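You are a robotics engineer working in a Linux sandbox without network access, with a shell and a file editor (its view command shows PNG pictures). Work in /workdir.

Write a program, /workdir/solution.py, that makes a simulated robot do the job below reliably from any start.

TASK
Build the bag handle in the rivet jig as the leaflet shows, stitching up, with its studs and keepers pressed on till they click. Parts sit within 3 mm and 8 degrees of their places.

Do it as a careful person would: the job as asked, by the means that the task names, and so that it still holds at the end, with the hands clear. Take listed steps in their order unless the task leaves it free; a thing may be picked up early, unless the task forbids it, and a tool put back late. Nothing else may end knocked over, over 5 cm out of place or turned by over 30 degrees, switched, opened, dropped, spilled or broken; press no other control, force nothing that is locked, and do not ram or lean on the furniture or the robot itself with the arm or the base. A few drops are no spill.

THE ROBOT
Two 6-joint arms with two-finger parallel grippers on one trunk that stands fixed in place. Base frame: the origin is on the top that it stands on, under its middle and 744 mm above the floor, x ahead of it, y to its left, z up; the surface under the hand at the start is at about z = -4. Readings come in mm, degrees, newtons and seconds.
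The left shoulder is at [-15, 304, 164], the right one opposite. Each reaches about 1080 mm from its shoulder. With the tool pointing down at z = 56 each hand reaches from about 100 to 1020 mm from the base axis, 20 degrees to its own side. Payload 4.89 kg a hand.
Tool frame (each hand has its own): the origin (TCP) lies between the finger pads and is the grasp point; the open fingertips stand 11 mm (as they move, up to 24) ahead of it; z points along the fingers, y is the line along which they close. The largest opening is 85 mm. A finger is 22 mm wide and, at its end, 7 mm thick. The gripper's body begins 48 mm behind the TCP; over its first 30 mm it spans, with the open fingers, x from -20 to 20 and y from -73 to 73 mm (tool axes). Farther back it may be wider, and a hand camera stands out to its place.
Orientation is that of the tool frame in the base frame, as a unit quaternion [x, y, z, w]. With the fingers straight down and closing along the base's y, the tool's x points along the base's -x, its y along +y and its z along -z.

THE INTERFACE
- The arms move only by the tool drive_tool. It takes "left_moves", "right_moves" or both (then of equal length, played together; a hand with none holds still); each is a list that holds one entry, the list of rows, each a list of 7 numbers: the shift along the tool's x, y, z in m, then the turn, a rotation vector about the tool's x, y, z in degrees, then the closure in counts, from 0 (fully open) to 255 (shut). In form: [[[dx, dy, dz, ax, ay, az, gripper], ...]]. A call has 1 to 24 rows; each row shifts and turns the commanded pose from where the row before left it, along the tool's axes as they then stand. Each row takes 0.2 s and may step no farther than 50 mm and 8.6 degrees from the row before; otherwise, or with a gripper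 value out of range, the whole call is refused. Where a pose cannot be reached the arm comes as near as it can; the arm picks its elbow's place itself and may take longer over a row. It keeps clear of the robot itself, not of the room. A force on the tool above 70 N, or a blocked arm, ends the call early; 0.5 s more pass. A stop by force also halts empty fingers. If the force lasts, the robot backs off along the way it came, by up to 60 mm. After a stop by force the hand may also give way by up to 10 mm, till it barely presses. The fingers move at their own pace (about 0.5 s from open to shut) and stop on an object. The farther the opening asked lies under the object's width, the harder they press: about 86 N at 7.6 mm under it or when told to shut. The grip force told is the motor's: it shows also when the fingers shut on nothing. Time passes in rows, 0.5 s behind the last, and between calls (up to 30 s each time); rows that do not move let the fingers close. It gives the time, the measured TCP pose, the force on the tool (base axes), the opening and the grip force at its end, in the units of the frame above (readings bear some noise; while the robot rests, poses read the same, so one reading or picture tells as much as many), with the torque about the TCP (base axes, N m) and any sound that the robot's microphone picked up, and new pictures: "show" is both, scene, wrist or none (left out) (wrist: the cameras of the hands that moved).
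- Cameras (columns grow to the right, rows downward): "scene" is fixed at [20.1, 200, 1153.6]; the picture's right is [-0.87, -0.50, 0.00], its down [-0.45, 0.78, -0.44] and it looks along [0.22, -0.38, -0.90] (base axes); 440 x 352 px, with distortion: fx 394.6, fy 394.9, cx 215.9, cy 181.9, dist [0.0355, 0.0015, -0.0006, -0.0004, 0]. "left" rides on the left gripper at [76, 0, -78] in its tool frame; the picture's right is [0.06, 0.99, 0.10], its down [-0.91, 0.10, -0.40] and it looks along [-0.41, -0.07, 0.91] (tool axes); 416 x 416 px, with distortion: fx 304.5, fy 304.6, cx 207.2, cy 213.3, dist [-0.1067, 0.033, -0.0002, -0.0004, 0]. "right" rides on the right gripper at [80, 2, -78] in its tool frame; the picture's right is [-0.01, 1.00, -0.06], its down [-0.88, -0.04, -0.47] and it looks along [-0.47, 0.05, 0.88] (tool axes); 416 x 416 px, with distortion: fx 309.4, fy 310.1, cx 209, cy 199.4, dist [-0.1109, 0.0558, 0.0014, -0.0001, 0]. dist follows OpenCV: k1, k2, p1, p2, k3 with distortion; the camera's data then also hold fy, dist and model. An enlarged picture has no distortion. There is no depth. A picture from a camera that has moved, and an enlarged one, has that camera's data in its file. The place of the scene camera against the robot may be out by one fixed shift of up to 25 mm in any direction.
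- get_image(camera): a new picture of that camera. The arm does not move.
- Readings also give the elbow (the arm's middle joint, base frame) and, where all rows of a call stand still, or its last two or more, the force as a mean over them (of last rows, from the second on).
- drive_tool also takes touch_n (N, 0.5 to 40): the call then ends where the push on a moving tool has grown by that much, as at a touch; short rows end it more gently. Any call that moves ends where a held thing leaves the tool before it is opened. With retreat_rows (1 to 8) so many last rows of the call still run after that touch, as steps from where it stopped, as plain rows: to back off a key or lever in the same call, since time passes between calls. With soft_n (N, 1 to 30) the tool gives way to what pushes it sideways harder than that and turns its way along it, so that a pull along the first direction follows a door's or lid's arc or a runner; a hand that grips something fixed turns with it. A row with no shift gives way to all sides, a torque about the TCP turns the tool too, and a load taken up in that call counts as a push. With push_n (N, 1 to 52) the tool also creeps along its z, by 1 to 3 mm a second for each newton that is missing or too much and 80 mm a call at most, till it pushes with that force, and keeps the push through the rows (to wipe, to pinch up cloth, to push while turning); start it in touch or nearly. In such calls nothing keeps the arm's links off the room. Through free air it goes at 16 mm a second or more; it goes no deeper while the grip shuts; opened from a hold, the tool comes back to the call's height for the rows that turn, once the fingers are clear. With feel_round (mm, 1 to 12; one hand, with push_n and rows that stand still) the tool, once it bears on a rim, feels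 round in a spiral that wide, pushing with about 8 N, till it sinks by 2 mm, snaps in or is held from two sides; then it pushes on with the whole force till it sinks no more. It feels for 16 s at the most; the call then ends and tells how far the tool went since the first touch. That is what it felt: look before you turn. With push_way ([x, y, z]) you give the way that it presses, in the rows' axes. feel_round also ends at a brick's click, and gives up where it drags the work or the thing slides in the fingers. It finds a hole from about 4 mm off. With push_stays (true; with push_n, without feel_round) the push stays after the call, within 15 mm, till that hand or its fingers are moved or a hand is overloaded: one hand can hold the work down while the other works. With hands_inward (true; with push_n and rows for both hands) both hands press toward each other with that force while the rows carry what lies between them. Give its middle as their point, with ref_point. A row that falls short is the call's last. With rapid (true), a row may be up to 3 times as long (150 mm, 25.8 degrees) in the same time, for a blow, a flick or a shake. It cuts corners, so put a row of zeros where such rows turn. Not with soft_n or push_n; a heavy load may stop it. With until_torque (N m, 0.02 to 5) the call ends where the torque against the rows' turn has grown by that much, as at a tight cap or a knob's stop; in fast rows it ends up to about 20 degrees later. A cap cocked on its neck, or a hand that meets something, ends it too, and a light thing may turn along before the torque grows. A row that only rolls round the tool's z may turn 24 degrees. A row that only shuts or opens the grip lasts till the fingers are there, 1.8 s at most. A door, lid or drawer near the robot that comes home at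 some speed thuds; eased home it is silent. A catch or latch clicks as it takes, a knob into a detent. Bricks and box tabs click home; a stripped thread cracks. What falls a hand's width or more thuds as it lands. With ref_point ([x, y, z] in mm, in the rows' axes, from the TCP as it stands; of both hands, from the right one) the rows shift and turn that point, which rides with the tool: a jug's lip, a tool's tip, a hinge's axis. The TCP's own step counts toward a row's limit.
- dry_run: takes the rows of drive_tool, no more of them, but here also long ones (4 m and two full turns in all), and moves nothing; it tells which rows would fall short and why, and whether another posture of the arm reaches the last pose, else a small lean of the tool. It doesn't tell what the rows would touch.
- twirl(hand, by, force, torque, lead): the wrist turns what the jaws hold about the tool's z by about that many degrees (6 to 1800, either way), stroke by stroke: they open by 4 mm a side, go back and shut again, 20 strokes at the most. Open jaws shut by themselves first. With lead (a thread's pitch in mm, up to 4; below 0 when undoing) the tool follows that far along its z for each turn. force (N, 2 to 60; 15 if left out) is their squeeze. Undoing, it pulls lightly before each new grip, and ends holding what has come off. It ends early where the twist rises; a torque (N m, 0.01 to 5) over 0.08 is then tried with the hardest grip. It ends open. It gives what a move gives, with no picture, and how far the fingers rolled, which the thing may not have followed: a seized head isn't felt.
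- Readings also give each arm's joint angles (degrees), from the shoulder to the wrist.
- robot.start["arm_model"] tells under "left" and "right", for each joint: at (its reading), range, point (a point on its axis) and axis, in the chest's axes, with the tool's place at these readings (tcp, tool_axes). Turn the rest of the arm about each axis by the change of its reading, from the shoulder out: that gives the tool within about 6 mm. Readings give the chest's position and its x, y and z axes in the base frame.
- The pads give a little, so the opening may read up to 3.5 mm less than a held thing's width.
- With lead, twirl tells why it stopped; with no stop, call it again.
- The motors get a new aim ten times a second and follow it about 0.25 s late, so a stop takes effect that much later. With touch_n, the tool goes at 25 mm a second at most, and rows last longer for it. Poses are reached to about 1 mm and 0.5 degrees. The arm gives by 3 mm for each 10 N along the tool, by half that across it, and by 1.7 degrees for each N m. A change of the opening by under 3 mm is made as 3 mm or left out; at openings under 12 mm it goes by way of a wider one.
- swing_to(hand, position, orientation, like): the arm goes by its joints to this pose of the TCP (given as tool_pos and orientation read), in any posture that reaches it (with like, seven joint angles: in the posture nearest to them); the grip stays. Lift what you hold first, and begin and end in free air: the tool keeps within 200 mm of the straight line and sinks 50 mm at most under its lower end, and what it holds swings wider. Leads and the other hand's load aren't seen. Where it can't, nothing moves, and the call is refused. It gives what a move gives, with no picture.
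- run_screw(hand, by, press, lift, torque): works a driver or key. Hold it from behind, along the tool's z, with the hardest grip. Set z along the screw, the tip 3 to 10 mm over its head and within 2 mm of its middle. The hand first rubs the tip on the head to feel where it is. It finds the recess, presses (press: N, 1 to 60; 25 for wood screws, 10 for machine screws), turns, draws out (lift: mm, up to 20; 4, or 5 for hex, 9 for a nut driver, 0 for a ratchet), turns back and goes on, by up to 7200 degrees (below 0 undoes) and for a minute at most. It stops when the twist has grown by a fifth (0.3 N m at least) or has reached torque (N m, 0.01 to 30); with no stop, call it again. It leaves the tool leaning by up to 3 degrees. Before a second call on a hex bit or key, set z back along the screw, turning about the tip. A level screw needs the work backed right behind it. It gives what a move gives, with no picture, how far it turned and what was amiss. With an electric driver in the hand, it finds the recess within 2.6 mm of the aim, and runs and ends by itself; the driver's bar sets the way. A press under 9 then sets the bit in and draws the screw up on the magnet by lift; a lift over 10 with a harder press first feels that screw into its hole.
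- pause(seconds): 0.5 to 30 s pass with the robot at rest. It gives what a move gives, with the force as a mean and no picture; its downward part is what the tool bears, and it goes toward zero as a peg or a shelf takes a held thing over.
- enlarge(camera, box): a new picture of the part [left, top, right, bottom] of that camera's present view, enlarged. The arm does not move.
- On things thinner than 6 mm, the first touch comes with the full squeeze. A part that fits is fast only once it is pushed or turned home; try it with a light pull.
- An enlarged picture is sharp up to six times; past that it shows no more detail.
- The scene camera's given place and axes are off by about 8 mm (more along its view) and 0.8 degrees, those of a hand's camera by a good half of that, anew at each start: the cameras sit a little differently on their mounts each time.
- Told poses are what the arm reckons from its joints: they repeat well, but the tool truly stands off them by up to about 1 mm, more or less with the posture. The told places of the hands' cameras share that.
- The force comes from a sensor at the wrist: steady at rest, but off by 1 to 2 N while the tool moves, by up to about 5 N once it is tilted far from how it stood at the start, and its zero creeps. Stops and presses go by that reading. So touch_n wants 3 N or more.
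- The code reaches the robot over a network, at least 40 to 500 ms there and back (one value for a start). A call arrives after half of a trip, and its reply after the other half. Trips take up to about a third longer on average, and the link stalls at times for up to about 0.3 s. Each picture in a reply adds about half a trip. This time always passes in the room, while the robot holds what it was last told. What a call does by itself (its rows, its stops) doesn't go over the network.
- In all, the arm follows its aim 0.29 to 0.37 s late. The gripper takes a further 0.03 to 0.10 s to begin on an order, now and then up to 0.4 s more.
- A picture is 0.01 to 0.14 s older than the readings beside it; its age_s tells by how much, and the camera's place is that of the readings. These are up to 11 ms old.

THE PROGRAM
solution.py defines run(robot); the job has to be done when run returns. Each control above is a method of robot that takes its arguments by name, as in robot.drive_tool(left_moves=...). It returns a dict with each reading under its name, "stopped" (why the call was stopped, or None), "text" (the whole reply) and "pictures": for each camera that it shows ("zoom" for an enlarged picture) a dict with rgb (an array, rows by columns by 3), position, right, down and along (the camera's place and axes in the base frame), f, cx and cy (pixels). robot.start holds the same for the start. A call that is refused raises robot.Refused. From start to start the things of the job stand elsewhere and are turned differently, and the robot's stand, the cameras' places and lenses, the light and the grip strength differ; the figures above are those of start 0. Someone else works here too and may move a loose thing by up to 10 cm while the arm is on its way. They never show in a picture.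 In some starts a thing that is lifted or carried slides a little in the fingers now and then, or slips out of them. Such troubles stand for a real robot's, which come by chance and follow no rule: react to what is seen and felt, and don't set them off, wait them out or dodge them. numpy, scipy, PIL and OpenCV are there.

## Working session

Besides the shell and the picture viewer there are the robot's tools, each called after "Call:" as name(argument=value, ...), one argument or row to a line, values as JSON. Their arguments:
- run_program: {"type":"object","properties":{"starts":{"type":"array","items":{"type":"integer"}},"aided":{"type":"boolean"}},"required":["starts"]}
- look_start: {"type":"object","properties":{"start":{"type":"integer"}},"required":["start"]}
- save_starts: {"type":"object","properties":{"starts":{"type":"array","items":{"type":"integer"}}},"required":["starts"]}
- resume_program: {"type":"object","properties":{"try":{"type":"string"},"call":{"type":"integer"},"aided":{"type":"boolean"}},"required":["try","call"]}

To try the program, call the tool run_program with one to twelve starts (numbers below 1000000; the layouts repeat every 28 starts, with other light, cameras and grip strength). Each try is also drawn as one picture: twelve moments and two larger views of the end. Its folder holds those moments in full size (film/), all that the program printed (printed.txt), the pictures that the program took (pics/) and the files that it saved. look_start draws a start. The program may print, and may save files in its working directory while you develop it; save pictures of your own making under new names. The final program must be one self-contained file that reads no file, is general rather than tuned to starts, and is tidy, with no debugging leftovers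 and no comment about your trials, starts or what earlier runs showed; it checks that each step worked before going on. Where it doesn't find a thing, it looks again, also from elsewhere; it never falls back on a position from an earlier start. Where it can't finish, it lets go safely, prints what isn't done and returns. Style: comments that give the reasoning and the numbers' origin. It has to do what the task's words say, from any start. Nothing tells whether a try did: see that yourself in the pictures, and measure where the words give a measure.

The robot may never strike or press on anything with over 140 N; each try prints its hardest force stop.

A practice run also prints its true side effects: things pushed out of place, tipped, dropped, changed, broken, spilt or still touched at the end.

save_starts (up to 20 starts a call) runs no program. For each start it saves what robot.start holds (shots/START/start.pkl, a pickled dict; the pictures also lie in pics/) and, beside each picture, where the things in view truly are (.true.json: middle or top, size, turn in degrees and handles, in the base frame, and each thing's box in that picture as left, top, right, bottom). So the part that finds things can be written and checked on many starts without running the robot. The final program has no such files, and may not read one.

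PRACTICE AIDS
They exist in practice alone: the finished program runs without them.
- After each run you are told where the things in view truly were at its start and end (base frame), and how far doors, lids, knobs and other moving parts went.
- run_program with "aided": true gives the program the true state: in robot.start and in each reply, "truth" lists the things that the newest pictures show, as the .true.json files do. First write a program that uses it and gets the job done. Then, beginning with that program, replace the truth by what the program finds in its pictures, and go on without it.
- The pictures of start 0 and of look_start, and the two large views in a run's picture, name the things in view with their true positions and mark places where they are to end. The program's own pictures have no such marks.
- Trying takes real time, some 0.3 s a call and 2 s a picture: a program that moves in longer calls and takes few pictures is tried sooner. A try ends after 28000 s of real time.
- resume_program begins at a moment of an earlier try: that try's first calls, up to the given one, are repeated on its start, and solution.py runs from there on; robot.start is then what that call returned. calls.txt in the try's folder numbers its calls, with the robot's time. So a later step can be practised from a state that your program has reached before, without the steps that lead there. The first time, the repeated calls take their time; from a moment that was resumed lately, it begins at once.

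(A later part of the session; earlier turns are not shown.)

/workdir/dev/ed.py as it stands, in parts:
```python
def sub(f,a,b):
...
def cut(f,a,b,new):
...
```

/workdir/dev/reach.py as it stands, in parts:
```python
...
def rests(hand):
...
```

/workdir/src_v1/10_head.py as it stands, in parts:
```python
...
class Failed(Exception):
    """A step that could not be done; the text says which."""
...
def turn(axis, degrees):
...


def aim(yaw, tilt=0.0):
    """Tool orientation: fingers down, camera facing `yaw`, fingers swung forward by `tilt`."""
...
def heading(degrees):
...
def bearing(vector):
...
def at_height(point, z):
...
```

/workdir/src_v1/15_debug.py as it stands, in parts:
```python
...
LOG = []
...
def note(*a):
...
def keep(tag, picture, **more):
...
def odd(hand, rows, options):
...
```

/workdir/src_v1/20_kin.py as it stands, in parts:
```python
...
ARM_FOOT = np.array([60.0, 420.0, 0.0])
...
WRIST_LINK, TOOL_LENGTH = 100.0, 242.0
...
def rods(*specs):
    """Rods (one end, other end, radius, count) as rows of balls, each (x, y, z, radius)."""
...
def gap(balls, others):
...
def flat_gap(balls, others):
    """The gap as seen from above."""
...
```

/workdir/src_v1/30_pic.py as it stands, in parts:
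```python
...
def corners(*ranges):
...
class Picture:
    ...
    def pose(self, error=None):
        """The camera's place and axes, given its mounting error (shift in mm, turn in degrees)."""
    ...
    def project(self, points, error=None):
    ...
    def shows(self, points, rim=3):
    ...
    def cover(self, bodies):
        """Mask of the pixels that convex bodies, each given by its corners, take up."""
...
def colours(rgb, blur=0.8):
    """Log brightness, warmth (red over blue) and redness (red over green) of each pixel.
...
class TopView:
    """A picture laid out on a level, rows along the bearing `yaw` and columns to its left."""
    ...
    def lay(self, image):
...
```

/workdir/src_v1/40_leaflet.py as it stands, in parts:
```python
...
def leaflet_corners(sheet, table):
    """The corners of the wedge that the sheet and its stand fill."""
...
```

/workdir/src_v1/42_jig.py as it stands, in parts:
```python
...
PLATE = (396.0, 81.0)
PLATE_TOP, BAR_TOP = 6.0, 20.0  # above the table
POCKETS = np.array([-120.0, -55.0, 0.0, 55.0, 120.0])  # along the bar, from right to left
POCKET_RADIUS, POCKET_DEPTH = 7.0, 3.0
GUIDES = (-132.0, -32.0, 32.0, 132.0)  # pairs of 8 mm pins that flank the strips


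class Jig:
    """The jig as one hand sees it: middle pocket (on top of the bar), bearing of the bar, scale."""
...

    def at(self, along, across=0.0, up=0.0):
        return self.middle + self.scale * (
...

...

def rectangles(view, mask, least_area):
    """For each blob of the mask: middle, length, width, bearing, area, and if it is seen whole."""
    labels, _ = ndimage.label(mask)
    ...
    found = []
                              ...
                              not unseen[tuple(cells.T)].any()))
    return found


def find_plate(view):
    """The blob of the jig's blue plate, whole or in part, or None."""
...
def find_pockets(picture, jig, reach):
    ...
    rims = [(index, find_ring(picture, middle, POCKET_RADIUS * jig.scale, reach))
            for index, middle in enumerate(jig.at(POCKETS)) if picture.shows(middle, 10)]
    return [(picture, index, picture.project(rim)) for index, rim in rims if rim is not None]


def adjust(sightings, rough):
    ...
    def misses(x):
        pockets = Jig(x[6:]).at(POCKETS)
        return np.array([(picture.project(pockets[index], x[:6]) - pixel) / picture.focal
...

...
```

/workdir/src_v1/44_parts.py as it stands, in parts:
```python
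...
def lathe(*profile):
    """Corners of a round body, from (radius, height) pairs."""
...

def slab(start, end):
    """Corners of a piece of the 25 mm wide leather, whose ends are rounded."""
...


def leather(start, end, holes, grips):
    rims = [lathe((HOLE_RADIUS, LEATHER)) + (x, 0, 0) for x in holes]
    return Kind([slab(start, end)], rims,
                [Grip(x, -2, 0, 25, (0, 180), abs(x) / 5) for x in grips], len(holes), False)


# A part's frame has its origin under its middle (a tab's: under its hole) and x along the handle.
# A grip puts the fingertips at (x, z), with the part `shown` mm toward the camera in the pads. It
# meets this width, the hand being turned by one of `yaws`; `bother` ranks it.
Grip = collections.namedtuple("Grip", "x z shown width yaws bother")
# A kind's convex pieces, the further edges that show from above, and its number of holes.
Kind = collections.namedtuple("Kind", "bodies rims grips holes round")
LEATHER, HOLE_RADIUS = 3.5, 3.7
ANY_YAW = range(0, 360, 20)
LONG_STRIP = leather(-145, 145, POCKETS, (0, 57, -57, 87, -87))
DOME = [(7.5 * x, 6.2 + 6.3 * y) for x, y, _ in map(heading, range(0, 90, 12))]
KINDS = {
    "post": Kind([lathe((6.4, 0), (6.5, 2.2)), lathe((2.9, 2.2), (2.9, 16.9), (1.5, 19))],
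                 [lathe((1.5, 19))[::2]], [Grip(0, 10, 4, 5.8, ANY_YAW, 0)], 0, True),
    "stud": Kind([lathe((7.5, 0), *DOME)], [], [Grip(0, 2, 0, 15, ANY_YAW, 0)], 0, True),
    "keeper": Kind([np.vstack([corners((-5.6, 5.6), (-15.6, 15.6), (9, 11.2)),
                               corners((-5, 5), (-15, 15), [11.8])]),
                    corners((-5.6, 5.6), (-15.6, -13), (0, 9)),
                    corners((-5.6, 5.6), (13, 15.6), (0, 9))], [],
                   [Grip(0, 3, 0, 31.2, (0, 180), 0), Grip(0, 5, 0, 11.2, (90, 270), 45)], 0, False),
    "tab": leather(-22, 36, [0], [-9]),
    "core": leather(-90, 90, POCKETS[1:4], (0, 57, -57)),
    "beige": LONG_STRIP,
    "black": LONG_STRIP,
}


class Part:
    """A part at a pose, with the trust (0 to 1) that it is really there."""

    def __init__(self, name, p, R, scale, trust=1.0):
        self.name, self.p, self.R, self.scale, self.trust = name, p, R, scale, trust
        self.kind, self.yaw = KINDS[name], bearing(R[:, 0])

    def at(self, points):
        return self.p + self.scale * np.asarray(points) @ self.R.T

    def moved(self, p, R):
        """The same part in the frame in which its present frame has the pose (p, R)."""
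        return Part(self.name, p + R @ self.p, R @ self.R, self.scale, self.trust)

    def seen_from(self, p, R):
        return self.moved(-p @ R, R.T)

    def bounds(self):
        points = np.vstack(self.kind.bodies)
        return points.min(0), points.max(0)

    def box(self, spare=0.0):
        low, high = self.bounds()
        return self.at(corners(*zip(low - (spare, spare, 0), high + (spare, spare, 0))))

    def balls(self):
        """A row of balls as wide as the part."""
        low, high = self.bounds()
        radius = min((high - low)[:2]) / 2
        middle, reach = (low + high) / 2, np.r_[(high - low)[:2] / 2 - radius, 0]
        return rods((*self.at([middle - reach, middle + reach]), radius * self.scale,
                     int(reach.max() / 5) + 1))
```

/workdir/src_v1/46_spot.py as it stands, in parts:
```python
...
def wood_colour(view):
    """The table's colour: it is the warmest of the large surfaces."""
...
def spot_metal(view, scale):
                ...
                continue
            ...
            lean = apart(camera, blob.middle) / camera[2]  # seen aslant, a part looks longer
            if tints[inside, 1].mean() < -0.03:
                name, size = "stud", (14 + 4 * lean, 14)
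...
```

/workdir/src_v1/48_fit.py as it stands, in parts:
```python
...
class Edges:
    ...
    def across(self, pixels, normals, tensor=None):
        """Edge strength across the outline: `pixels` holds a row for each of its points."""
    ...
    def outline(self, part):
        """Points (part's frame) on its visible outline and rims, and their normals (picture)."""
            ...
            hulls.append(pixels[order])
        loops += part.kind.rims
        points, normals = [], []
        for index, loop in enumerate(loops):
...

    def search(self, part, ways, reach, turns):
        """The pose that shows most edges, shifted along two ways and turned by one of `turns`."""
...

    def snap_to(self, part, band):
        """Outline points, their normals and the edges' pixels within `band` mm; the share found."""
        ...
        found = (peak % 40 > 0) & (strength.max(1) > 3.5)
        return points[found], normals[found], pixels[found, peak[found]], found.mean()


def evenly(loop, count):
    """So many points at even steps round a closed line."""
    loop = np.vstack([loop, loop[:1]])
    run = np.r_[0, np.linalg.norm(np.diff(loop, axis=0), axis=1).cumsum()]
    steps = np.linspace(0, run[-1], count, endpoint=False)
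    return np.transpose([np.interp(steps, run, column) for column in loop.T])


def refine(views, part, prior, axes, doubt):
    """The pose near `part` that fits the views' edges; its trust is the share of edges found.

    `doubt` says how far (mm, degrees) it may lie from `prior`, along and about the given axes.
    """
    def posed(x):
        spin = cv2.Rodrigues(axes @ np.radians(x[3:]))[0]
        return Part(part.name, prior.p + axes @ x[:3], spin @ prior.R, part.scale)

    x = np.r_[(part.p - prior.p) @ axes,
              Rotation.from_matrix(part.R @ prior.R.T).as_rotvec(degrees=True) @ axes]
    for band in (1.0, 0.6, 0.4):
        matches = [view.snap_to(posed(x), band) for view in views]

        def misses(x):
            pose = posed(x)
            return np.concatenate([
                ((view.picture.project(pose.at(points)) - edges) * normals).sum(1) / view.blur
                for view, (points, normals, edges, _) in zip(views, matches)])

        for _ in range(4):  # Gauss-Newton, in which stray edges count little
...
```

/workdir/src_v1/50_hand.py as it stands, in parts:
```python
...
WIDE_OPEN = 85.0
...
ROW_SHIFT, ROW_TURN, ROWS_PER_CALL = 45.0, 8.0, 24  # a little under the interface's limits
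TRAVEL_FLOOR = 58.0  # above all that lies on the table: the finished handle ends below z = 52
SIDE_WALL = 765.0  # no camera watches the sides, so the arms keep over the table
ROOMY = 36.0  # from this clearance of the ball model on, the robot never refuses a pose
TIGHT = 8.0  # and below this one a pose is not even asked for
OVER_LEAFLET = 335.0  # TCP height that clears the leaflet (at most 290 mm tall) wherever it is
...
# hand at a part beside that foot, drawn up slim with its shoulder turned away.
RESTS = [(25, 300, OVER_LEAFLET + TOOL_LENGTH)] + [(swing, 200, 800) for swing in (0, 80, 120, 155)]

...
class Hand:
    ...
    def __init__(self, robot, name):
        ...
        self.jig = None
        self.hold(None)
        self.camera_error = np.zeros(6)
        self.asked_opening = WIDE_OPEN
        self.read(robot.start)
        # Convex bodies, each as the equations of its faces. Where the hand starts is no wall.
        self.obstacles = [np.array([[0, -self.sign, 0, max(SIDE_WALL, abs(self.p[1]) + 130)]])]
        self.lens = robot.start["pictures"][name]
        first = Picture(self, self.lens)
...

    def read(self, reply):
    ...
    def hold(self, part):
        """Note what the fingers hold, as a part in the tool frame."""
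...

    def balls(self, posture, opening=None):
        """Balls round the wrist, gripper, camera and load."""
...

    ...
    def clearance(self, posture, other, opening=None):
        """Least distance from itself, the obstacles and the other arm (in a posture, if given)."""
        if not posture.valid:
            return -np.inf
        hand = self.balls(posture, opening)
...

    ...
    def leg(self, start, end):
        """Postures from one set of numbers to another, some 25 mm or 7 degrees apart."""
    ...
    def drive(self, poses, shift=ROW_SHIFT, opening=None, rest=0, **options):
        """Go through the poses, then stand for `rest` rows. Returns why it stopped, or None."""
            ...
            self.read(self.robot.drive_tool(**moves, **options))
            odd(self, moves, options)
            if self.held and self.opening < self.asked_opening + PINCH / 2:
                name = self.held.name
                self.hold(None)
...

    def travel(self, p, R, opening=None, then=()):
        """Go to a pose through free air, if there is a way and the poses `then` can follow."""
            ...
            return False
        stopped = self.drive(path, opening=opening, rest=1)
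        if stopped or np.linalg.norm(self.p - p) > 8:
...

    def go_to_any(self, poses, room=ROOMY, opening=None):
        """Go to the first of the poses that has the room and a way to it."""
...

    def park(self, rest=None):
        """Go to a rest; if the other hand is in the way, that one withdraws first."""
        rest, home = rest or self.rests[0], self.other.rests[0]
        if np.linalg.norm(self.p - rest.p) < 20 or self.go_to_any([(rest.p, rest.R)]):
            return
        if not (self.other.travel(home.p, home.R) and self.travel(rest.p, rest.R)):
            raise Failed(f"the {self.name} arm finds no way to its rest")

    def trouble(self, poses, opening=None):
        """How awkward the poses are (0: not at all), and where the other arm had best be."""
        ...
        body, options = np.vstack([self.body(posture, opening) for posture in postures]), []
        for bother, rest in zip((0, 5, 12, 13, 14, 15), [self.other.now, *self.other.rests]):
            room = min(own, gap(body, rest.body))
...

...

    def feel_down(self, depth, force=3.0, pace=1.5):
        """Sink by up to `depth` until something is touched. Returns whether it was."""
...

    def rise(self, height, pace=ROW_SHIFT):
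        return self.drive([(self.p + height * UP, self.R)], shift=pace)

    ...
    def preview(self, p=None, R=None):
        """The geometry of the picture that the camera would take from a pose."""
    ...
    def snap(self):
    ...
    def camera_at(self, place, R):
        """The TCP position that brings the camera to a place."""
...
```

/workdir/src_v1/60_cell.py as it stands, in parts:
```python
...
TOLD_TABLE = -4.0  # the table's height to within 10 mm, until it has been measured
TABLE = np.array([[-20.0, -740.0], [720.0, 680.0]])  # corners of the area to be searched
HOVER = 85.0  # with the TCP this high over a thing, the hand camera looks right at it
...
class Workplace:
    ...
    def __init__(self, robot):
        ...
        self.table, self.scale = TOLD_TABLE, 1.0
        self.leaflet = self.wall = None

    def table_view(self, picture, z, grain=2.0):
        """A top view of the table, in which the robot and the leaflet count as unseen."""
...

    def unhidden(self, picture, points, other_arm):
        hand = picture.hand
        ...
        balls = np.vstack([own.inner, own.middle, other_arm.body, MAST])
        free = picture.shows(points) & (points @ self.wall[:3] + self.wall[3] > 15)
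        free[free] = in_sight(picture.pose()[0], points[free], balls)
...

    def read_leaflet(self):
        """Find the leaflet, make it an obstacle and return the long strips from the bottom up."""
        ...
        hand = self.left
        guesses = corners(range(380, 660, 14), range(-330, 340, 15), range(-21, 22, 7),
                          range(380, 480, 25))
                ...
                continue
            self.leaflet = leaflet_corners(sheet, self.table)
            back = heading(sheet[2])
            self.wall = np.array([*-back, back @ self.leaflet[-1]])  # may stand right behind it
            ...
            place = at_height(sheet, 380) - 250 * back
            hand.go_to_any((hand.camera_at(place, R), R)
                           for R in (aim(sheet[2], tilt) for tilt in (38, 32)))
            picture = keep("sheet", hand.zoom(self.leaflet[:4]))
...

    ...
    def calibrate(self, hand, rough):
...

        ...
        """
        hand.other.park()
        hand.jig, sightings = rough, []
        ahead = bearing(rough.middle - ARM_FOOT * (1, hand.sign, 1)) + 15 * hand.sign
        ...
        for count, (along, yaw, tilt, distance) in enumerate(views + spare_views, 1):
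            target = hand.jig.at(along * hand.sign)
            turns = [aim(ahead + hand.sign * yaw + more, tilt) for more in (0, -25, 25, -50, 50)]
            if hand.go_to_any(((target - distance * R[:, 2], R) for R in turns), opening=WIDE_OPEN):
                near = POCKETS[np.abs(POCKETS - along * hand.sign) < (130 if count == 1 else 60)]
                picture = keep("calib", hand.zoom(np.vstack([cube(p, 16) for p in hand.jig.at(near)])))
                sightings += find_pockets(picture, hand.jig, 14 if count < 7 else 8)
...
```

View /workdir/out/a.png

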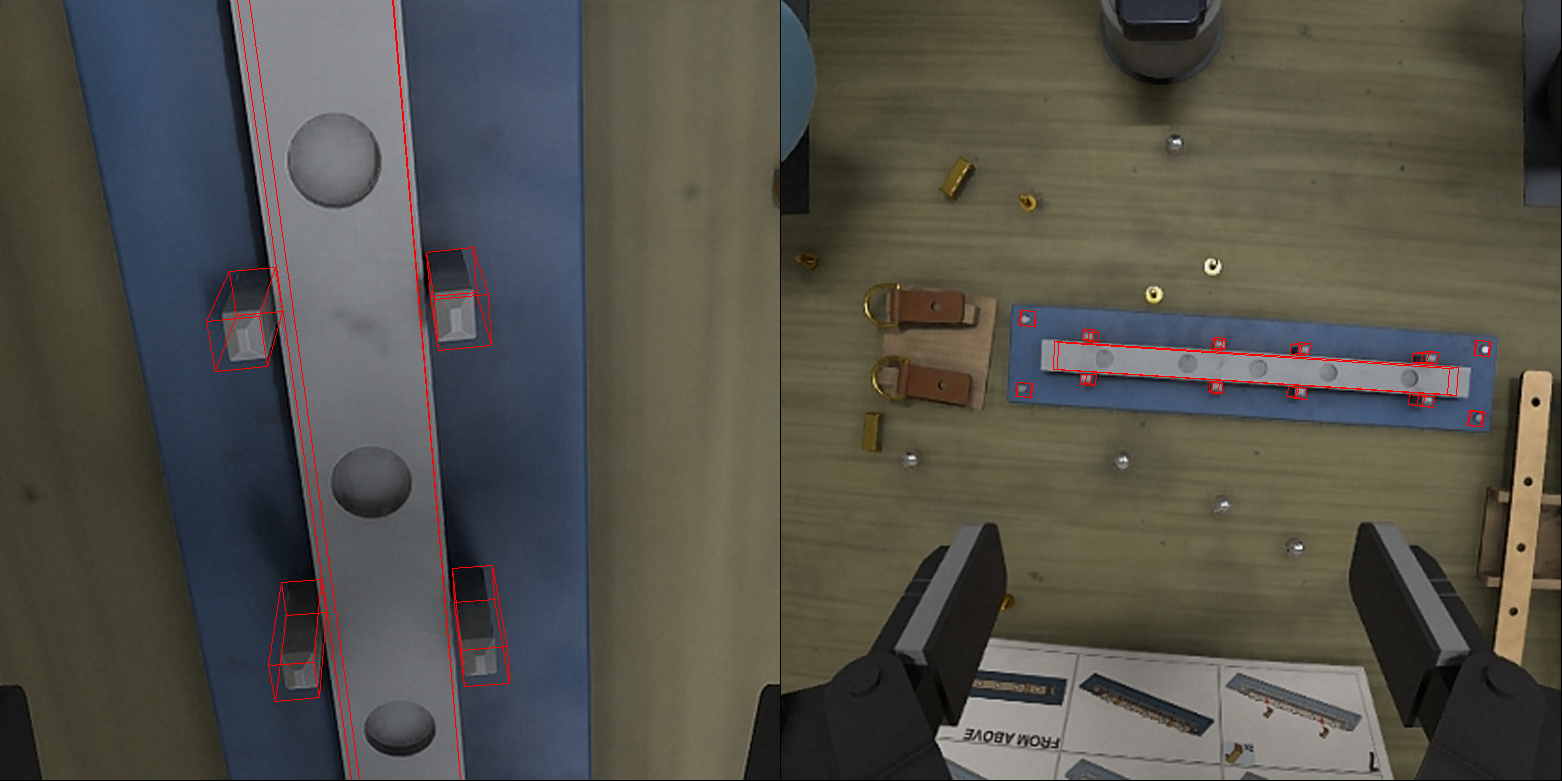

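```bash
cd /workdir && python3 - <<'E'
exec(open('/workdir/dev/ed.py').read())
# ---- jig
sub('42_jig.py','PLATE_TOP, BAR_TOP = 6.0, 20.0','PLATE_TOP, BAR_TOP = 6.0, 21.0')
sub('42_jig.py','''POCKET_RADIUS, POCKET_DEPTH = 7.0, 3.0
GUIDES = (-132.0, -32.0, 32.0, 132.0)  # pairs of 8 mm pins that flank the strips
''','''POCKET_RADIUS, POCKET_DEPTH = 7.0, 2.0
RIM_DEPTH = 0.8  # the rim that a pocket shows lies this far under the top that the fingers feel
GUIDES = corners((-132, -32, 32, 132), (-16, 16))  # pins, 8 by 6 mm, that flank the strips
SCREWS = corners((-186, 186), (-29, 29))
''')
cut('42_jig.py','    def at(self, along','def rectangles','''    def at(self, points):
        """Base-frame places of points given along, across and above the bar."""
        return self.middle + self.scale * np.asarray(points) @ turn("z", self.yaw).T

    def pockets(self):
        return self.at(corners(POCKETS, [0], [-RIM_DEPTH]))

    def covers(self, points, spare=0.0):
        offset = (points - self.middle) @ turn("z", self.yaw)[:, :2] / self.scale
        return (np.abs(offset) < np.array(PLATE) / 2 + spare).all(-1)

    def fittings(self):
        """Boxes round the bar, the guides and the screws, with 2 mm to spare."""
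        boxes = [corners((-172, 172), (-14, 14), (-15, 0))]
        boxes += [corners((x - 6, x + 6), (y - 5, y + 5), (-15, 12)) for x, y in GUIDES]
        boxes += [corners((x - 7, x + 7), (y - 7, y + 7), [-14]) for x, y in SCREWS]
        return [self.at(box) for box in boxes]

    def guides(self):
        return rods(*((*self.at([(x, y, -11), (x, y, 8)]), 4, 4) for x, y in GUIDES))

    def balls(self):
        """Balls along the rim of the plate, the edges of the bar and the guides."""
        x, y = np.array(PLATE) / 2 - 3
        rim = self.at([(x, y, -18), (x, -y, -18), (-x, -y, -18), (-x, y, -18), (x, y, -18)])
        bar = [self.at([(-163, side, -7), (163, side, -7)]) for side in (-5, 5)]
        return np.vstack([rods(*((a, b, 3, 70) for a, b in zip(rim, rim[1:])),
                               *((a, b, 7, 50) for a, b in bar)), self.guides()])


''')
sub('42_jig.py','enumerate(jig.at(POCKETS))','enumerate(jig.pockets())')
sub('42_jig.py','Jig(x[6:]).at(POCKETS)','Jig(x[6:]).pockets()')
sub('60_cell.py','target = hand.jig.at(along * hand.sign)','target = hand.jig.at((along * hand.sign, 0, 0))')
sub('60_cell.py','near = POCKETS[np.abs(POCKETS - along * hand.sign) < (130 if count == 1 else 60)]','near = np.abs(POCKETS - along * hand.sign) < (130 if count == 1 else 60)')
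sub('60_cell.py','hand.jig.at(near)','hand.jig.pockets()[near]')
# ---- parts
cut('44_parts.py','def slab(','class Part:','''def leather(start, end, holes, grips):
    """A piece of the 25 mm wide leather, whose ends are rounded."""
    slab = np.vstack([lathe((5, 0), (5, LEATHER))[::3] + centre
                      for centre in corners((start + 5, end - 5), (-7.5, 7.5), [0])])
    rims = [(lathe((HOLE_RADIUS, LEATHER)) + (x, 0, 0), 1) for x in holes]
    return Kind([slab], rims, {0: [Grip(25, ALONG, x, -2, abs(x) / 3) for x in grips]}, len(holes))


def metal(width, yaws, x=0, z=0, bother=0, shown=0):
    """A grip, and the same with either edge of the pads, for where there is little room."""
    return [Grip(width, yaws, x, z, bother + 20 * (aside != shown), aside) for aside in (shown, 7, -7)]


def toppled(width, yaws, x, middle, length):
    """Grips for a part that has fallen over: one to right it, and some that merely move it."""
    return [Grip(width, yaws, x, tilt=RIGHTING[0]), *metal(width, ALONG, middle + 5, 0, 70, 5),
            *metal(length, ACROSS, middle, 0, 90)]


# A part's frame has its origin under its middle (a tab's: under its hole) and x along the handle.
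# Each way in which it can lie is a turn about its y axis, in degrees; 0 is upright.
# A grip meets this width with the hand turned by one of `yaws` and leaning by `tilt`. It puts the
# fingertips at (x, z) over the ground, with the part `shown` mm toward the camera in the pads.
Grip = collections.namedtuple("Grip", "width yaws x z bother shown tilt", defaults=(0,) * 5)
# A kind's convex pieces, the rims that show from above (1) or below (-1), and its grips by lie.
Kind = collections.namedtuple("Kind", "bodies rims lies holes round", defaults=(0, False))
LEATHER, HOLE_RADIUS = 3.5, 3.7
ALONG, ACROSS, ANY_YAW = (0, 180), (90, 270), range(0, 360, 20)
RIGHTING = (-52, 36)  # the hand can lean this far before its plug or its camera nears the table
LONG_STRIP = leather(-145, 145, POCKETS, (0, 75, -75, 100, -100))  # clear of the rest's rails
DOME = [(7.5 * x, 6.2 + 6.3 * y) for x, y, _ in map(heading, range(0, 90, 12))]
KINDS = {
    "post": Kind([lathe((6.4, 0), (6.5, 2.2)), lathe((2.9, 2.2), (2.9, 16.9), (1.5, 19))],
                 [(lathe((1.5, 19))[::2], 1)],
                 {0: metal(5.8, ANY_YAW, z=10, shown=4), 104: toppled(5.8, [0], 12, 10, 19.5)},
                 round=True),
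    "stud": Kind([lathe((7.5, 0), *DOME)], [(lathe((3.4, 0)), -1)],
                 {0: metal(15, ANY_YAW, z=0.3), 90: toppled(15, [0], 4, 6, 12.5),
                  180: toppled(15, ANY_YAW, 1, 0, 15)}, round=True),
    "keeper": Kind([np.vstack([corners((-5.6, 5.6), (-15.6, 15.6), (9, 11.2)),
                               corners((-5, 5), (-15, 15), [11.8])]),
                    corners((-5.6, 5.6), (-15.6, -13), (0, 9)),
                    corners((-5.6, 5.6), (13, 15.6), (0, 9))], [],
                   {0: metal(31.2, ALONG, z=3) + metal(11.2, ACROSS, z=6.5, bother=45),
                    90: toppled(31.2, [0], 7, 6, 11.8), 180: toppled(31.2, ALONG, 2, 0, 11.2)}),
    "tab": leather(-22, 36, [0], [-8]),  # the fingers have to pass the jig's outer guides
    "core": leather(-90, 90, POCKETS[1:4], (0, 75, -75)),
    "beige": LONG_STRIP,
    "black": LONG_STRIP,
}


''')
cut('44_parts.py','def toppled(','# A part\'s frame','''def toppled(width, yaws, righting, moving, length, middle):
    """Grips for a fallen part: at x = `righting` to right it, and others that merely move it."""
    return [Grip(width, yaws, righting, tilt=RIGHTING[0]), Grip(width, ALONG, moving, bother=70),
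            *metal(length, ACROSS, middle, bother=90)]


''')
sub('44_parts.py','toppled(5.8, [0], 12, 10, 19.5)','toppled(5.8, [0], 12, 17, 19.5, 10)')
sub('44_parts.py','toppled(15, [0], 4, 6, 12.5)','toppled(15, [0], 4, 4, 12.5, 6)')
sub('44_parts.py','toppled(15, ANY_YAW, 1, 0, 15)','toppled(15, ANY_YAW, 1, 0, 15, 0)')
sub('44_parts.py','toppled(31.2, [0], 7, 6, 11.8), 180: toppled(31.2, ALONG, 2, 0, 11.2)','toppled(31.2, [0], 7, 6, 11.8, 6),\n                    180: toppled(31.2, ALONG, 2, 0, 11.2, 0)')
sub('44_parts.py','''        self.kind, self.yaw = KINDS[name], bearing(R[:, 0])
''','''        self.kind, self.yaw = KINDS[name], bearing(R[:, 1]) - 90
        self.slant = math.degrees(math.acos(np.clip(R[2, 2], -1, 1)))
        self.lie = min(self.kind.lies, key=lambda lie: abs(lie - self.slant))
''')
cut('44_parts.py','    def bounds(self)',None,'''    def bounds(self):
        points = np.vstack(self.kind.bodies)
        return points.min(0), points.max(0)

    def middle(self):
        return self.at(np.mean(self.bounds(), 0))

    def foot(self):
        return self.at(np.vstack(self.kind.bodies))[:, 2].min()

    def turned(self, R):
        """The part with another orientation, its middle staying where it is."""
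        turned = Part(self.name, self.p, R, self.scale, self.trust)
        return turned.moved(self.middle() - turned.middle())

    def box(self, spare=0.0):
        low, high = self.bounds()
        return self.at(corners(*zip(low - (spare, spare, 0), high + (spare, spare, 0))))

    def balls(self):
        """Balls that fill it, in rows along its length."""
        low, high = self.bounds()
        radius = max(min(high - low) / 2, 5)
        spans = [np.linspace(-half, half, int(half / 2.5) + 1 + (half > 0))
                 for half in ((high - low) / 2 - radius).clip(0)]
        centres = self.at((low + high) / 2 + corners(*spans))
        return np.c_[centres, np.full(len(centres), radius * self.scale)]


''')
sub('44_parts.py','def moved(self, p, R):','def moved(self, p, R=np.eye(3)):')
sub('44_parts.py','int(half / 2.5) + 1 + (half > 0)','math.ceil(half / 7.5) + 1')
# ---- fit
sub('48_fit.py','loops += part.kind.rims\n','''toward = picture.pose()[0] - part.p
        facing = toward @ part.R[:, 2] / np.linalg.norm(toward)
        loops += [rim for rim, side in part.kind.rims if side * facing > 0.3]
''')
cut('48_fit.py','    def search(self','    def snap_to','''    def search(self, seeds, ways, reach):
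        """The seeds, each shifted along two ways to where it meets most edges; the best first."""
        step = max(np.sqrt(np.prod(reach)) / 14, 0.3)
        shifts = corners(*(np.arange(-r, r + step / 2, step) for r in reach)) @ ways
        tensor = cv2.GaussianBlur(self.tensor, (0, 0), 0.4 * step * self.per_mm)
        found = []
        for seed in seeds:
            points, normals = self.outline(seed)
            if len(points) < 20:
                found.append((0, seed))
                continue
            skip = len(points) // 90 + 1
            pixels = self.picture.project(seed.at(points[::skip])[:, None] + shifts)
            strength = self.across(pixels, normals[::skip], tensor)
            scores = (strength / (strength + 8)).mean(0)
            found.append((scores.max(), seed.moved(shifts[scores.argmax()])))
        return [part for _, part in sorted(found, key=lambda pair: -pair[0])]

''')
cut('48_fit.py','def refine(views',None,'')
sub('48_fit.py','''found.mean()


def evenly''','''found.mean()

    def refine(self, part, axes, doubt, prior=None):
        """The pose near `part` that fits the edges; its trust is the share of them found.

        `doubt` says how far (mm, degrees) it may lie from `prior`, along and about the axes.
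        """
        def posed(x):
            spin = cv2.Rodrigues(axes @ np.radians(x[3:]))[0]
            return Part(part.name, prior.p + axes @ x[:3], spin @ prior.R, part.scale)

        def misses(x):
            return ((self.picture.project(posed(x).at(points)) - edges) * normals).sum(1) / self.blur

        prior = prior or part
        x = np.r_[(part.p - prior.p) @ axes,
                  Rotation.from_matrix(part.R @ prior.R.T).as_rotvec(degrees=True) @ axes]
        for band in (2.5, 1.6) * (part.kind.holes > 1) + (1.0, 0.6, 0.4):
            points, normals, edges, _ = self.snap_to(posed(x), band)
            for _ in range(4):  # Gauss-Newton, in which stray edges count little
                miss = misses(x)
                slopes = np.transpose([(misses(x + step) - miss) / 0.01 for step in 0.01 * np.eye(6)])
                weighed = slopes.T * 0.5 / (1 + (2 * miss / max(band, 1) ** 2) ** 2)
                pull = np.diag(1 / np.square(doubt))
                x = x - np.linalg.solve(weighed @ slopes + pull, weighed @ miss + pull @ x)
        fitted = posed(x)
        fitted.trust = self.snap_to(fitted, 0.3)[3]
        return fitted


def evenly''')
# ---- hand
sub('50_hand.py','SIDE_WALL = 765.0  # no camera watches the sides, so the arms keep over the table\n','')
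cut('50_hand.py','RESTS = [','\n\n\n','''RESTS = [(25, 300, OVER_LEAFLET + TOOL_LENGTH),
         *((swing, 200, 860) for swing in (0, 60, -60, 100, -100, 140, -140))]''')
sub('50_hand.py','''        # Convex bodies, each as the equations of its faces. Where the hand starts is no wall.
        self.obstacles = [np.array([[0, -self.sign, 0, max(SIDE_WALL, abs(self.p[1]) + 130)]])]
''','''        self.obstacles = []  # convex bodies, each as the equations of its faces
        self.blocked = []  # places at which the hand has met something unforeseen
''')
sub('50_hand.py','''    def balls(self, posture, opening=None):''','''    def fence(self, obstacles):
        """Keep off these bodies from now on, and give up the rests to which they bar the way."""
        self.obstacles = obstacles
        self.rests[2:] = [rest for rest in self.rests[2:] if all(
            self.clearance(posture, None) >= ROOMY
            for posture in self.leg(self.rests[1].numbers, rest.numbers))]

    def balls(self, posture, opening=None):''')
sub('50_hand.py','''        if not posture.valid:
''','''        if not posture.valid or any(np.linalg.norm(posture.p - p) < 40 for p in self.blocked):
''')
cut('50_hand.py','        stopped = self.drive(path','    def go_to_any','''        path.insert(0, (self.p, self.R))
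        # A load goes at half speed, as one would carry a small loose thing.
        stopped = self.drive(path[1:], ROW_SHIFT / (1.8 if self.held else 1), opening, rest=1)
        if stopped or np.linalg.norm(self.p - p) > 8:
            note("travel off", self.name, stopped, self.p - p)
        if stopped:  # back along the way that is known to be free
            reached = np.argmin([np.linalg.norm(self.p - place) for place, _ in path])
            met = self.p
            self.drive(path[reached::-1], rest=1)
            if np.linalg.norm(self.p - met) > 60:
                self.blocked.append(met)
        return not stopped and np.linalg.norm(self.p - p) < 15

''')
cut('50_hand.py','    def park(self','    def trouble','''    def park(self, rest=None):
        """Go to a rest; if the other hand is in the way, that one withdraws first."""
        rest, home = rest or self.rests[0], self.other.rests[0]
        return (np.linalg.norm(self.p - rest.p) < 20
                or gap(rest.body, self.other.now.body) >= ROOMY and self.travel(rest.p, rest.R)
                or self.other.travel(home.p, home.R) and self.travel(rest.p, rest.R))

''')
sub('50_hand.py','zip((0, 5, 12, 13, 14, 15), [','zip([0, 5, *range(12, 30)], [')
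cut('50_hand.py','    def feel_down','    def rise','')
sub('50_hand.py','''            odd(self, moves, options)
''','''            odd(self, moves, options)
            self.snapped |= "snap" in self.reply.get("heard", "")
''')
sub('50_hand.py','''        self.hold(None)
        self.camera_error''','''        self.hold(None)
        self.snapped = False  # whether the microphone has heard a part snap on
        self.camera_error''')
# ---- cell
sub('60_cell.py','TABLE = np.array([[-20.0, -740.0], [720.0, 680.0]])  # corners of the area to be searched','TABLE = np.array([[-110.0, -770.0], [780.0, 740.0]])  # corners of the area to be searched\nOVERHANG = 70.0  # the arms may pass the table\'s sides by this much; walls and shelves stand off more')
sub('60_cell.py','self.leaflet = self.wall = None','self.leaflet = None\n        self.borders = np.zeros((0, 4))  # of the table, as planes that face inward')
sub('60_cell.py','(points @ self.wall[:3] + self.wall[3] > 15)','(points @ self.borders[:, :3].T + self.borders[:, 3] > 5).all(1)')
cut('60_cell.py','    def read_leaflet','        guesses =','''    def side_border(self, picture, outward):
        """The plane at which the table's wood ends, or the picture does, in a direction."""
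        start = at_height(picture.tool_p, self.table) - 100 * outward
        view = TopView(picture, start + 250 * outward, (250, 200), 5, bearing(outward))
        view.seen &= self.unhidden(picture, view.points.reshape(-1, 3),
                                   picture.hand.other.now).reshape(view.seen.shape)
        warmth = view.colours[..., 1]
        wood = view.seen & (warmth > np.median(warmth[:24][view.seen[:24]]) - 0.15)
        wooden = wood.sum(1) > 0.25 * view.seen.sum(1) + 3
        # Strips that lie on the table make gaps too, but none of 60 mm.
        beyond = ndimage.binary_opening(~np.r_[wooden, [False] * 12], np.ones(12))
        reach = start @ outward + view.grain * beyond.argmax()
        foot = ARM_FOOT * (1, picture.hand.sign, 1) @ outward + 75  # that stands on the table
        note("border", picture.hand.name, reach, foot)
        return [*-outward, max(reach, foot)]

    def fence(self, sheet, sides):
        """Make obstacles of the leaflet and of the room round the table, to which it is square."""
        self.leaflet = leaflet_corners(sheet, self.table)
        back = heading(sheet[2])
        self.borders = np.array([[*-back, back @ self.leaflet[-1]]])  # a wall is right behind it
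        self.borders = np.vstack([self.borders, *(
            self.side_border(side, heading(sheet[2] + 90 * side.hand.sign)) for side in sides)])
        walls = self.borders + np.outer((0, OVERHANG, OVERHANG), (0, 0, 0, 1))
        for hand in self.hands:
            hand.fence([ConvexHull(self.leaflet).equations, *walls[:, None]])
            note("rests", [round(r.numbers[0]) for r in hand.rests])

    def read_leaflet(self):
        """Find the leaflet and the table's sides. Returns the long strips from the bottom up."""
        for hand in self.hands:
            hand.rise(max(OVER_LEAFLET - hand.p[2], 0))
        if not (self.right.park() and self.left.park()):
            raise Failed("the arms find no way to their rests")
        sides = [keep("side", hand.snap()) for hand in self.hands]
        hand = self.left
''')
cut('60_cell.py','''            self.leaflet = leaflet_corners(sheet, self.table)
            back''','            hand.go_to_any((hand.camera_at(place, R), R)\n','''            self.fence(sheet, sides)
            # Face it squarely, with the fingers swung up out of the way of its top row.
            place = at_height(sheet, 380) - 250 * heading(sheet[2])
''')
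sub('60_cell.py','''        hand.other.park()
        hand.jig, sight''','''        hand.other.park()
        hand.jig, sight''')
# ---- spotting
cut('46_spot.py','''            if tints[inside, 1].mean() < -0.03:''','    return found\n\n\ndef find_bars','''            # A true part is of its size and colour, stands out well and lies on plain ground.
            plainly = (weight * min(1, contrast[inside].max() / 2.2) * (1 if blob.whole else 0.6)
                       * np.exp(-min(tints[rim, 1].std() / 0.2, 0.8) ** 2))
            cold = tints[inside, 1].mean() < -0.03
            solid = length > 26 and blob.area / scale ** 2 > 270 + 180 * lean
            for name, size, looks in (
                    ("stud", (14 + 4 * lean, 14), 1 if cold else 0.3),
                    ("post", (14 + 10 * lean, 14), 0.3 if cold or solid else 1),
                    ("keeper", (34 + 6 * lean, 14 + 6 * lean), 1 - 0.4 * cold if solid else 0.4)):
                sized = np.exp(-((length - size[0]) / 11) ** 2 - ((width - size[1]) / 8) ** 2)
                found.append((name, blob.middle, blob.yaw + 90, plainly * sized * looks))
''')
E
cat > src/70_find.py <<'E'
# ---------------------------------------------------------------------------------------------
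# Keeping track of the loose parts
# ---------------------------------------------------------------------------------------------
REST_HEIGHT = 17.0  # of the rests on which the leather lies, to about 2 mm


def overlap(one, other):
    return flat_gap(one.balls(), other.balls()) < -3


class Stock:
    """Where loose parts have been sighted, and how often each bit of the table has been seen."""

    def __init__(self, place):
        self.place = place
        self.sightings, self.refuted, self.built = [], [], []
        self.in_the_way = [place.left.jig.balls()]
        self.upset = False  # once something has gone wrong, parts may also lie on the jig
        cells = corners(*(np.arange(low, high, 30) for low, high in TABLE.T), [place.table])
        self.cells = cells[place.on_table(cells, 20)]
        self.looks = np.zeros(len(self.cells))
        self.dice = np.random.default_rng(0)

    def paint_out_jig(self, view):
        """Give the jig and what is built in it the table's colour, so that strays stand out."""
        picture, jig = view.picture, view.picture.hand.jig
        wood = wood_colour(view)
        cold = wood[1] - view.colours[..., 1]

        def under(bodies):
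            return view.lay(np.float32(picture.cover(bodies))) > 0

        x, y = np.array(PLATE) / 2 + 4
        plate = under([jig.at(corners((-x, x), (-y, y), (-BAR_TOP, PLATE_TOP - BAR_TOP)))])
        if self.upset and (plate & view.seen).any():
            blue = np.percentile(cold[plate & view.seen], 80)
            plate &= ndimage.binary_dilation(cold > 0.72 * blue)
        # A tab's ring stands out by 30 mm from its leather.
        built = [np.vstack([part.box(2), part.box(6) + 24 * part.R[:, 0]]) if part.name == "tab"
                 else part.box(2) for part in self.built]
        view.colours[plate | under(built) | under(jig.fittings()) & (cold > 0.2)] = wood

    def scan(self, picture):
        """Note the parts that a picture shows."""
        place = self.place
        for spot, foot, grain in ((spot_leather, REST_HEIGHT, 3.0), (spot_metal, 0, 1.5)):
            view = place.table_view(picture, place.table + max(foot + 3, 7), grain)
            if view.seen.sum() > 400:
                self.paint_out_jig(view)
                for name, middle, yaw, trust in spot(view, place.scale):
                    part = Part(name, at_height(middle, place.table + foot), turn("z", yaw),
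                                place.scale, trust)
                    if trust > 0.15 and (self.upset or not picture.hand.jig.covers(middle, -5)):
                        self.add(part)

    def add(self, part):
        """Note a sighting. Each close look that found nothing at its place halves its trust."""
        part.trust *= 0.5 ** sum(other.name == part.name and overlap(other, part)
                                 for other in self.refuted)
        twins = [other for other in self.sightings if other.name == part.name and overlap(other, part)]
        if part.trust >= max([other.trust for other in twins] + [0.1]):
            self.sightings = [other for other in self.sightings if other not in twins] + [part]

    def forget(self, part):
        """Strike out what was sighted at a part's place, but not the parts that lie on or under it."""
        self.sightings = [other for other in self.sightings if not overlap(other, part)
                          or bool(other.kind.holes) != bool(part.kind.holes) and other.trust > 0.7]

    def likely(self, name):
        """Sightings of one kind as (trust, part), the likeliest first."""
        leather = [part for part in self.sightings if part.kind.holes and part.trust > 0.6]
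        rated = []
        for part in self.sightings:
            if part.name == name:
                # Rails, rings and holes pass for small parts, and a piece of the core for a tab.
                doubtful = any(other.kind.holes > part.kind.holes
                               and flat_gap(other.balls(), part.balls()) < 8 for other in leather)
                rated.append((part.trust * (0.5 if doubtful else 1), part))
        return sorted(rated, key=lambda pair: -pair[0])

    def look(self, worth):
        """Scan the picture that shows most of the cells' worth. Returns whether there was one."""
        place, views = self.place, []
        wanted = worth > worth.max() / 30
        cells, worth = self.cells[wanted], worth[wanted]
        for cell in self.dice.choice(cells, 90, p=worth / worth.sum()):
            for hand in place.hands:
                R = aim(self.dice.uniform(-180, 180), self.dice.uniform(-22, 5))
                p = hand.camera_at(cell - self.dice.uniform(350, 440) * R @ hand.camera_axes[:, 2], R)
                rest = hand.other.rests[0]
                if hand.clearance(hand.posture(p, R), rest) > ROOMY + 10 and p[0] > 50:
                    shown = place.unhidden(hand.preview(p, R), cells, rest)
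                    busy = np.linalg.norm(hand.other.p - rest.p) < 20
                    views.append((worth[shown].sum() * (1.3 if busy else 1), hand, rest, p, R))
        for _, hand, rest, p, R in sorted(views, key=lambda view: -view[0])[:8]:
            if hand.other.park(rest) and hand.travel(p, R, WIDE_OPEN):
                picture = keep("survey", hand.snap(), built=[(b.name, b.p, b.R, b.scale) for b in self.built])
                self.scan(picture)
                # A part at the edge of the view may be missed, so that counts as less of a look.
                self.looks += np.mean([place.unhidden(picture, self.cells + shift, hand.other.now)
                                       for shift in corners((-16, 16), (-16, 16), [0])], 0) ** 3
                note("view", len(LOG) - 1, hand.name, p, (self.looks < 1).sum(), "t", hand.reply["t"])
                return True
        return False

    def look_further(self):
        """Look where it has looked least, the middle of the table counting most."""
        x, y, _ = (self.cells - self.place.left.jig.middle).T
        self.look(0.15 ** (self.looks - self.looks.min()) * np.exp(-(x / 330) ** 2 - (y / 650) ** 2))

    def look_round(self, point):
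        self.look(np.exp(-((self.cells - point)[:, :2] ** 2).sum(1) / 130 ** 2))

    def survey(self, wanted):
        """Look round until the wanted numbers of parts have been sighted well."""
        for _ in range(9):
            if all(sum(trust > 0.7 for trust, _ in self.likely(name)) >= count
                   for name, count in wanted.items()):
                break
            self.look_further()

    def best(self, name):
        """Take the likeliest sighting of a kind off the list; for a poor one, look on first."""
        for least in np.geomspace(0.45, 0.05, 20):
            trust, part = (self.likely(name) + [(0, None)])[0]
            if trust > least:
                self.sightings.remove(part)
                return part
            self.look_further()
        raise Failed(f"no {name} was found")

    def neighbours(self, least=0.5):
        """Balls round the things that the fingers must miss."""
        return np.vstack(self.in_the_way + [part.balls() for part in self.built] + [
            part.balls() for name in KINDS for trust, part in self.likely(name) if trust > least])


E
python3 - <<'E'
exec(open('/workdir/dev/ed.py').read())
sub('60_cell.py','(points @ self.borders[:, :3].T + self.borders[:, 3] > 5).all(1)','self.on_table(points, 5)')
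sub('60_cell.py','''    def unhidden(''','''    def on_table(self, points, margin):
        return (points @ self.borders[:, :3].T + self.borders[:, 3] > margin).all(1)

    def unhidden(''')
E
```

```text
(no output)
```

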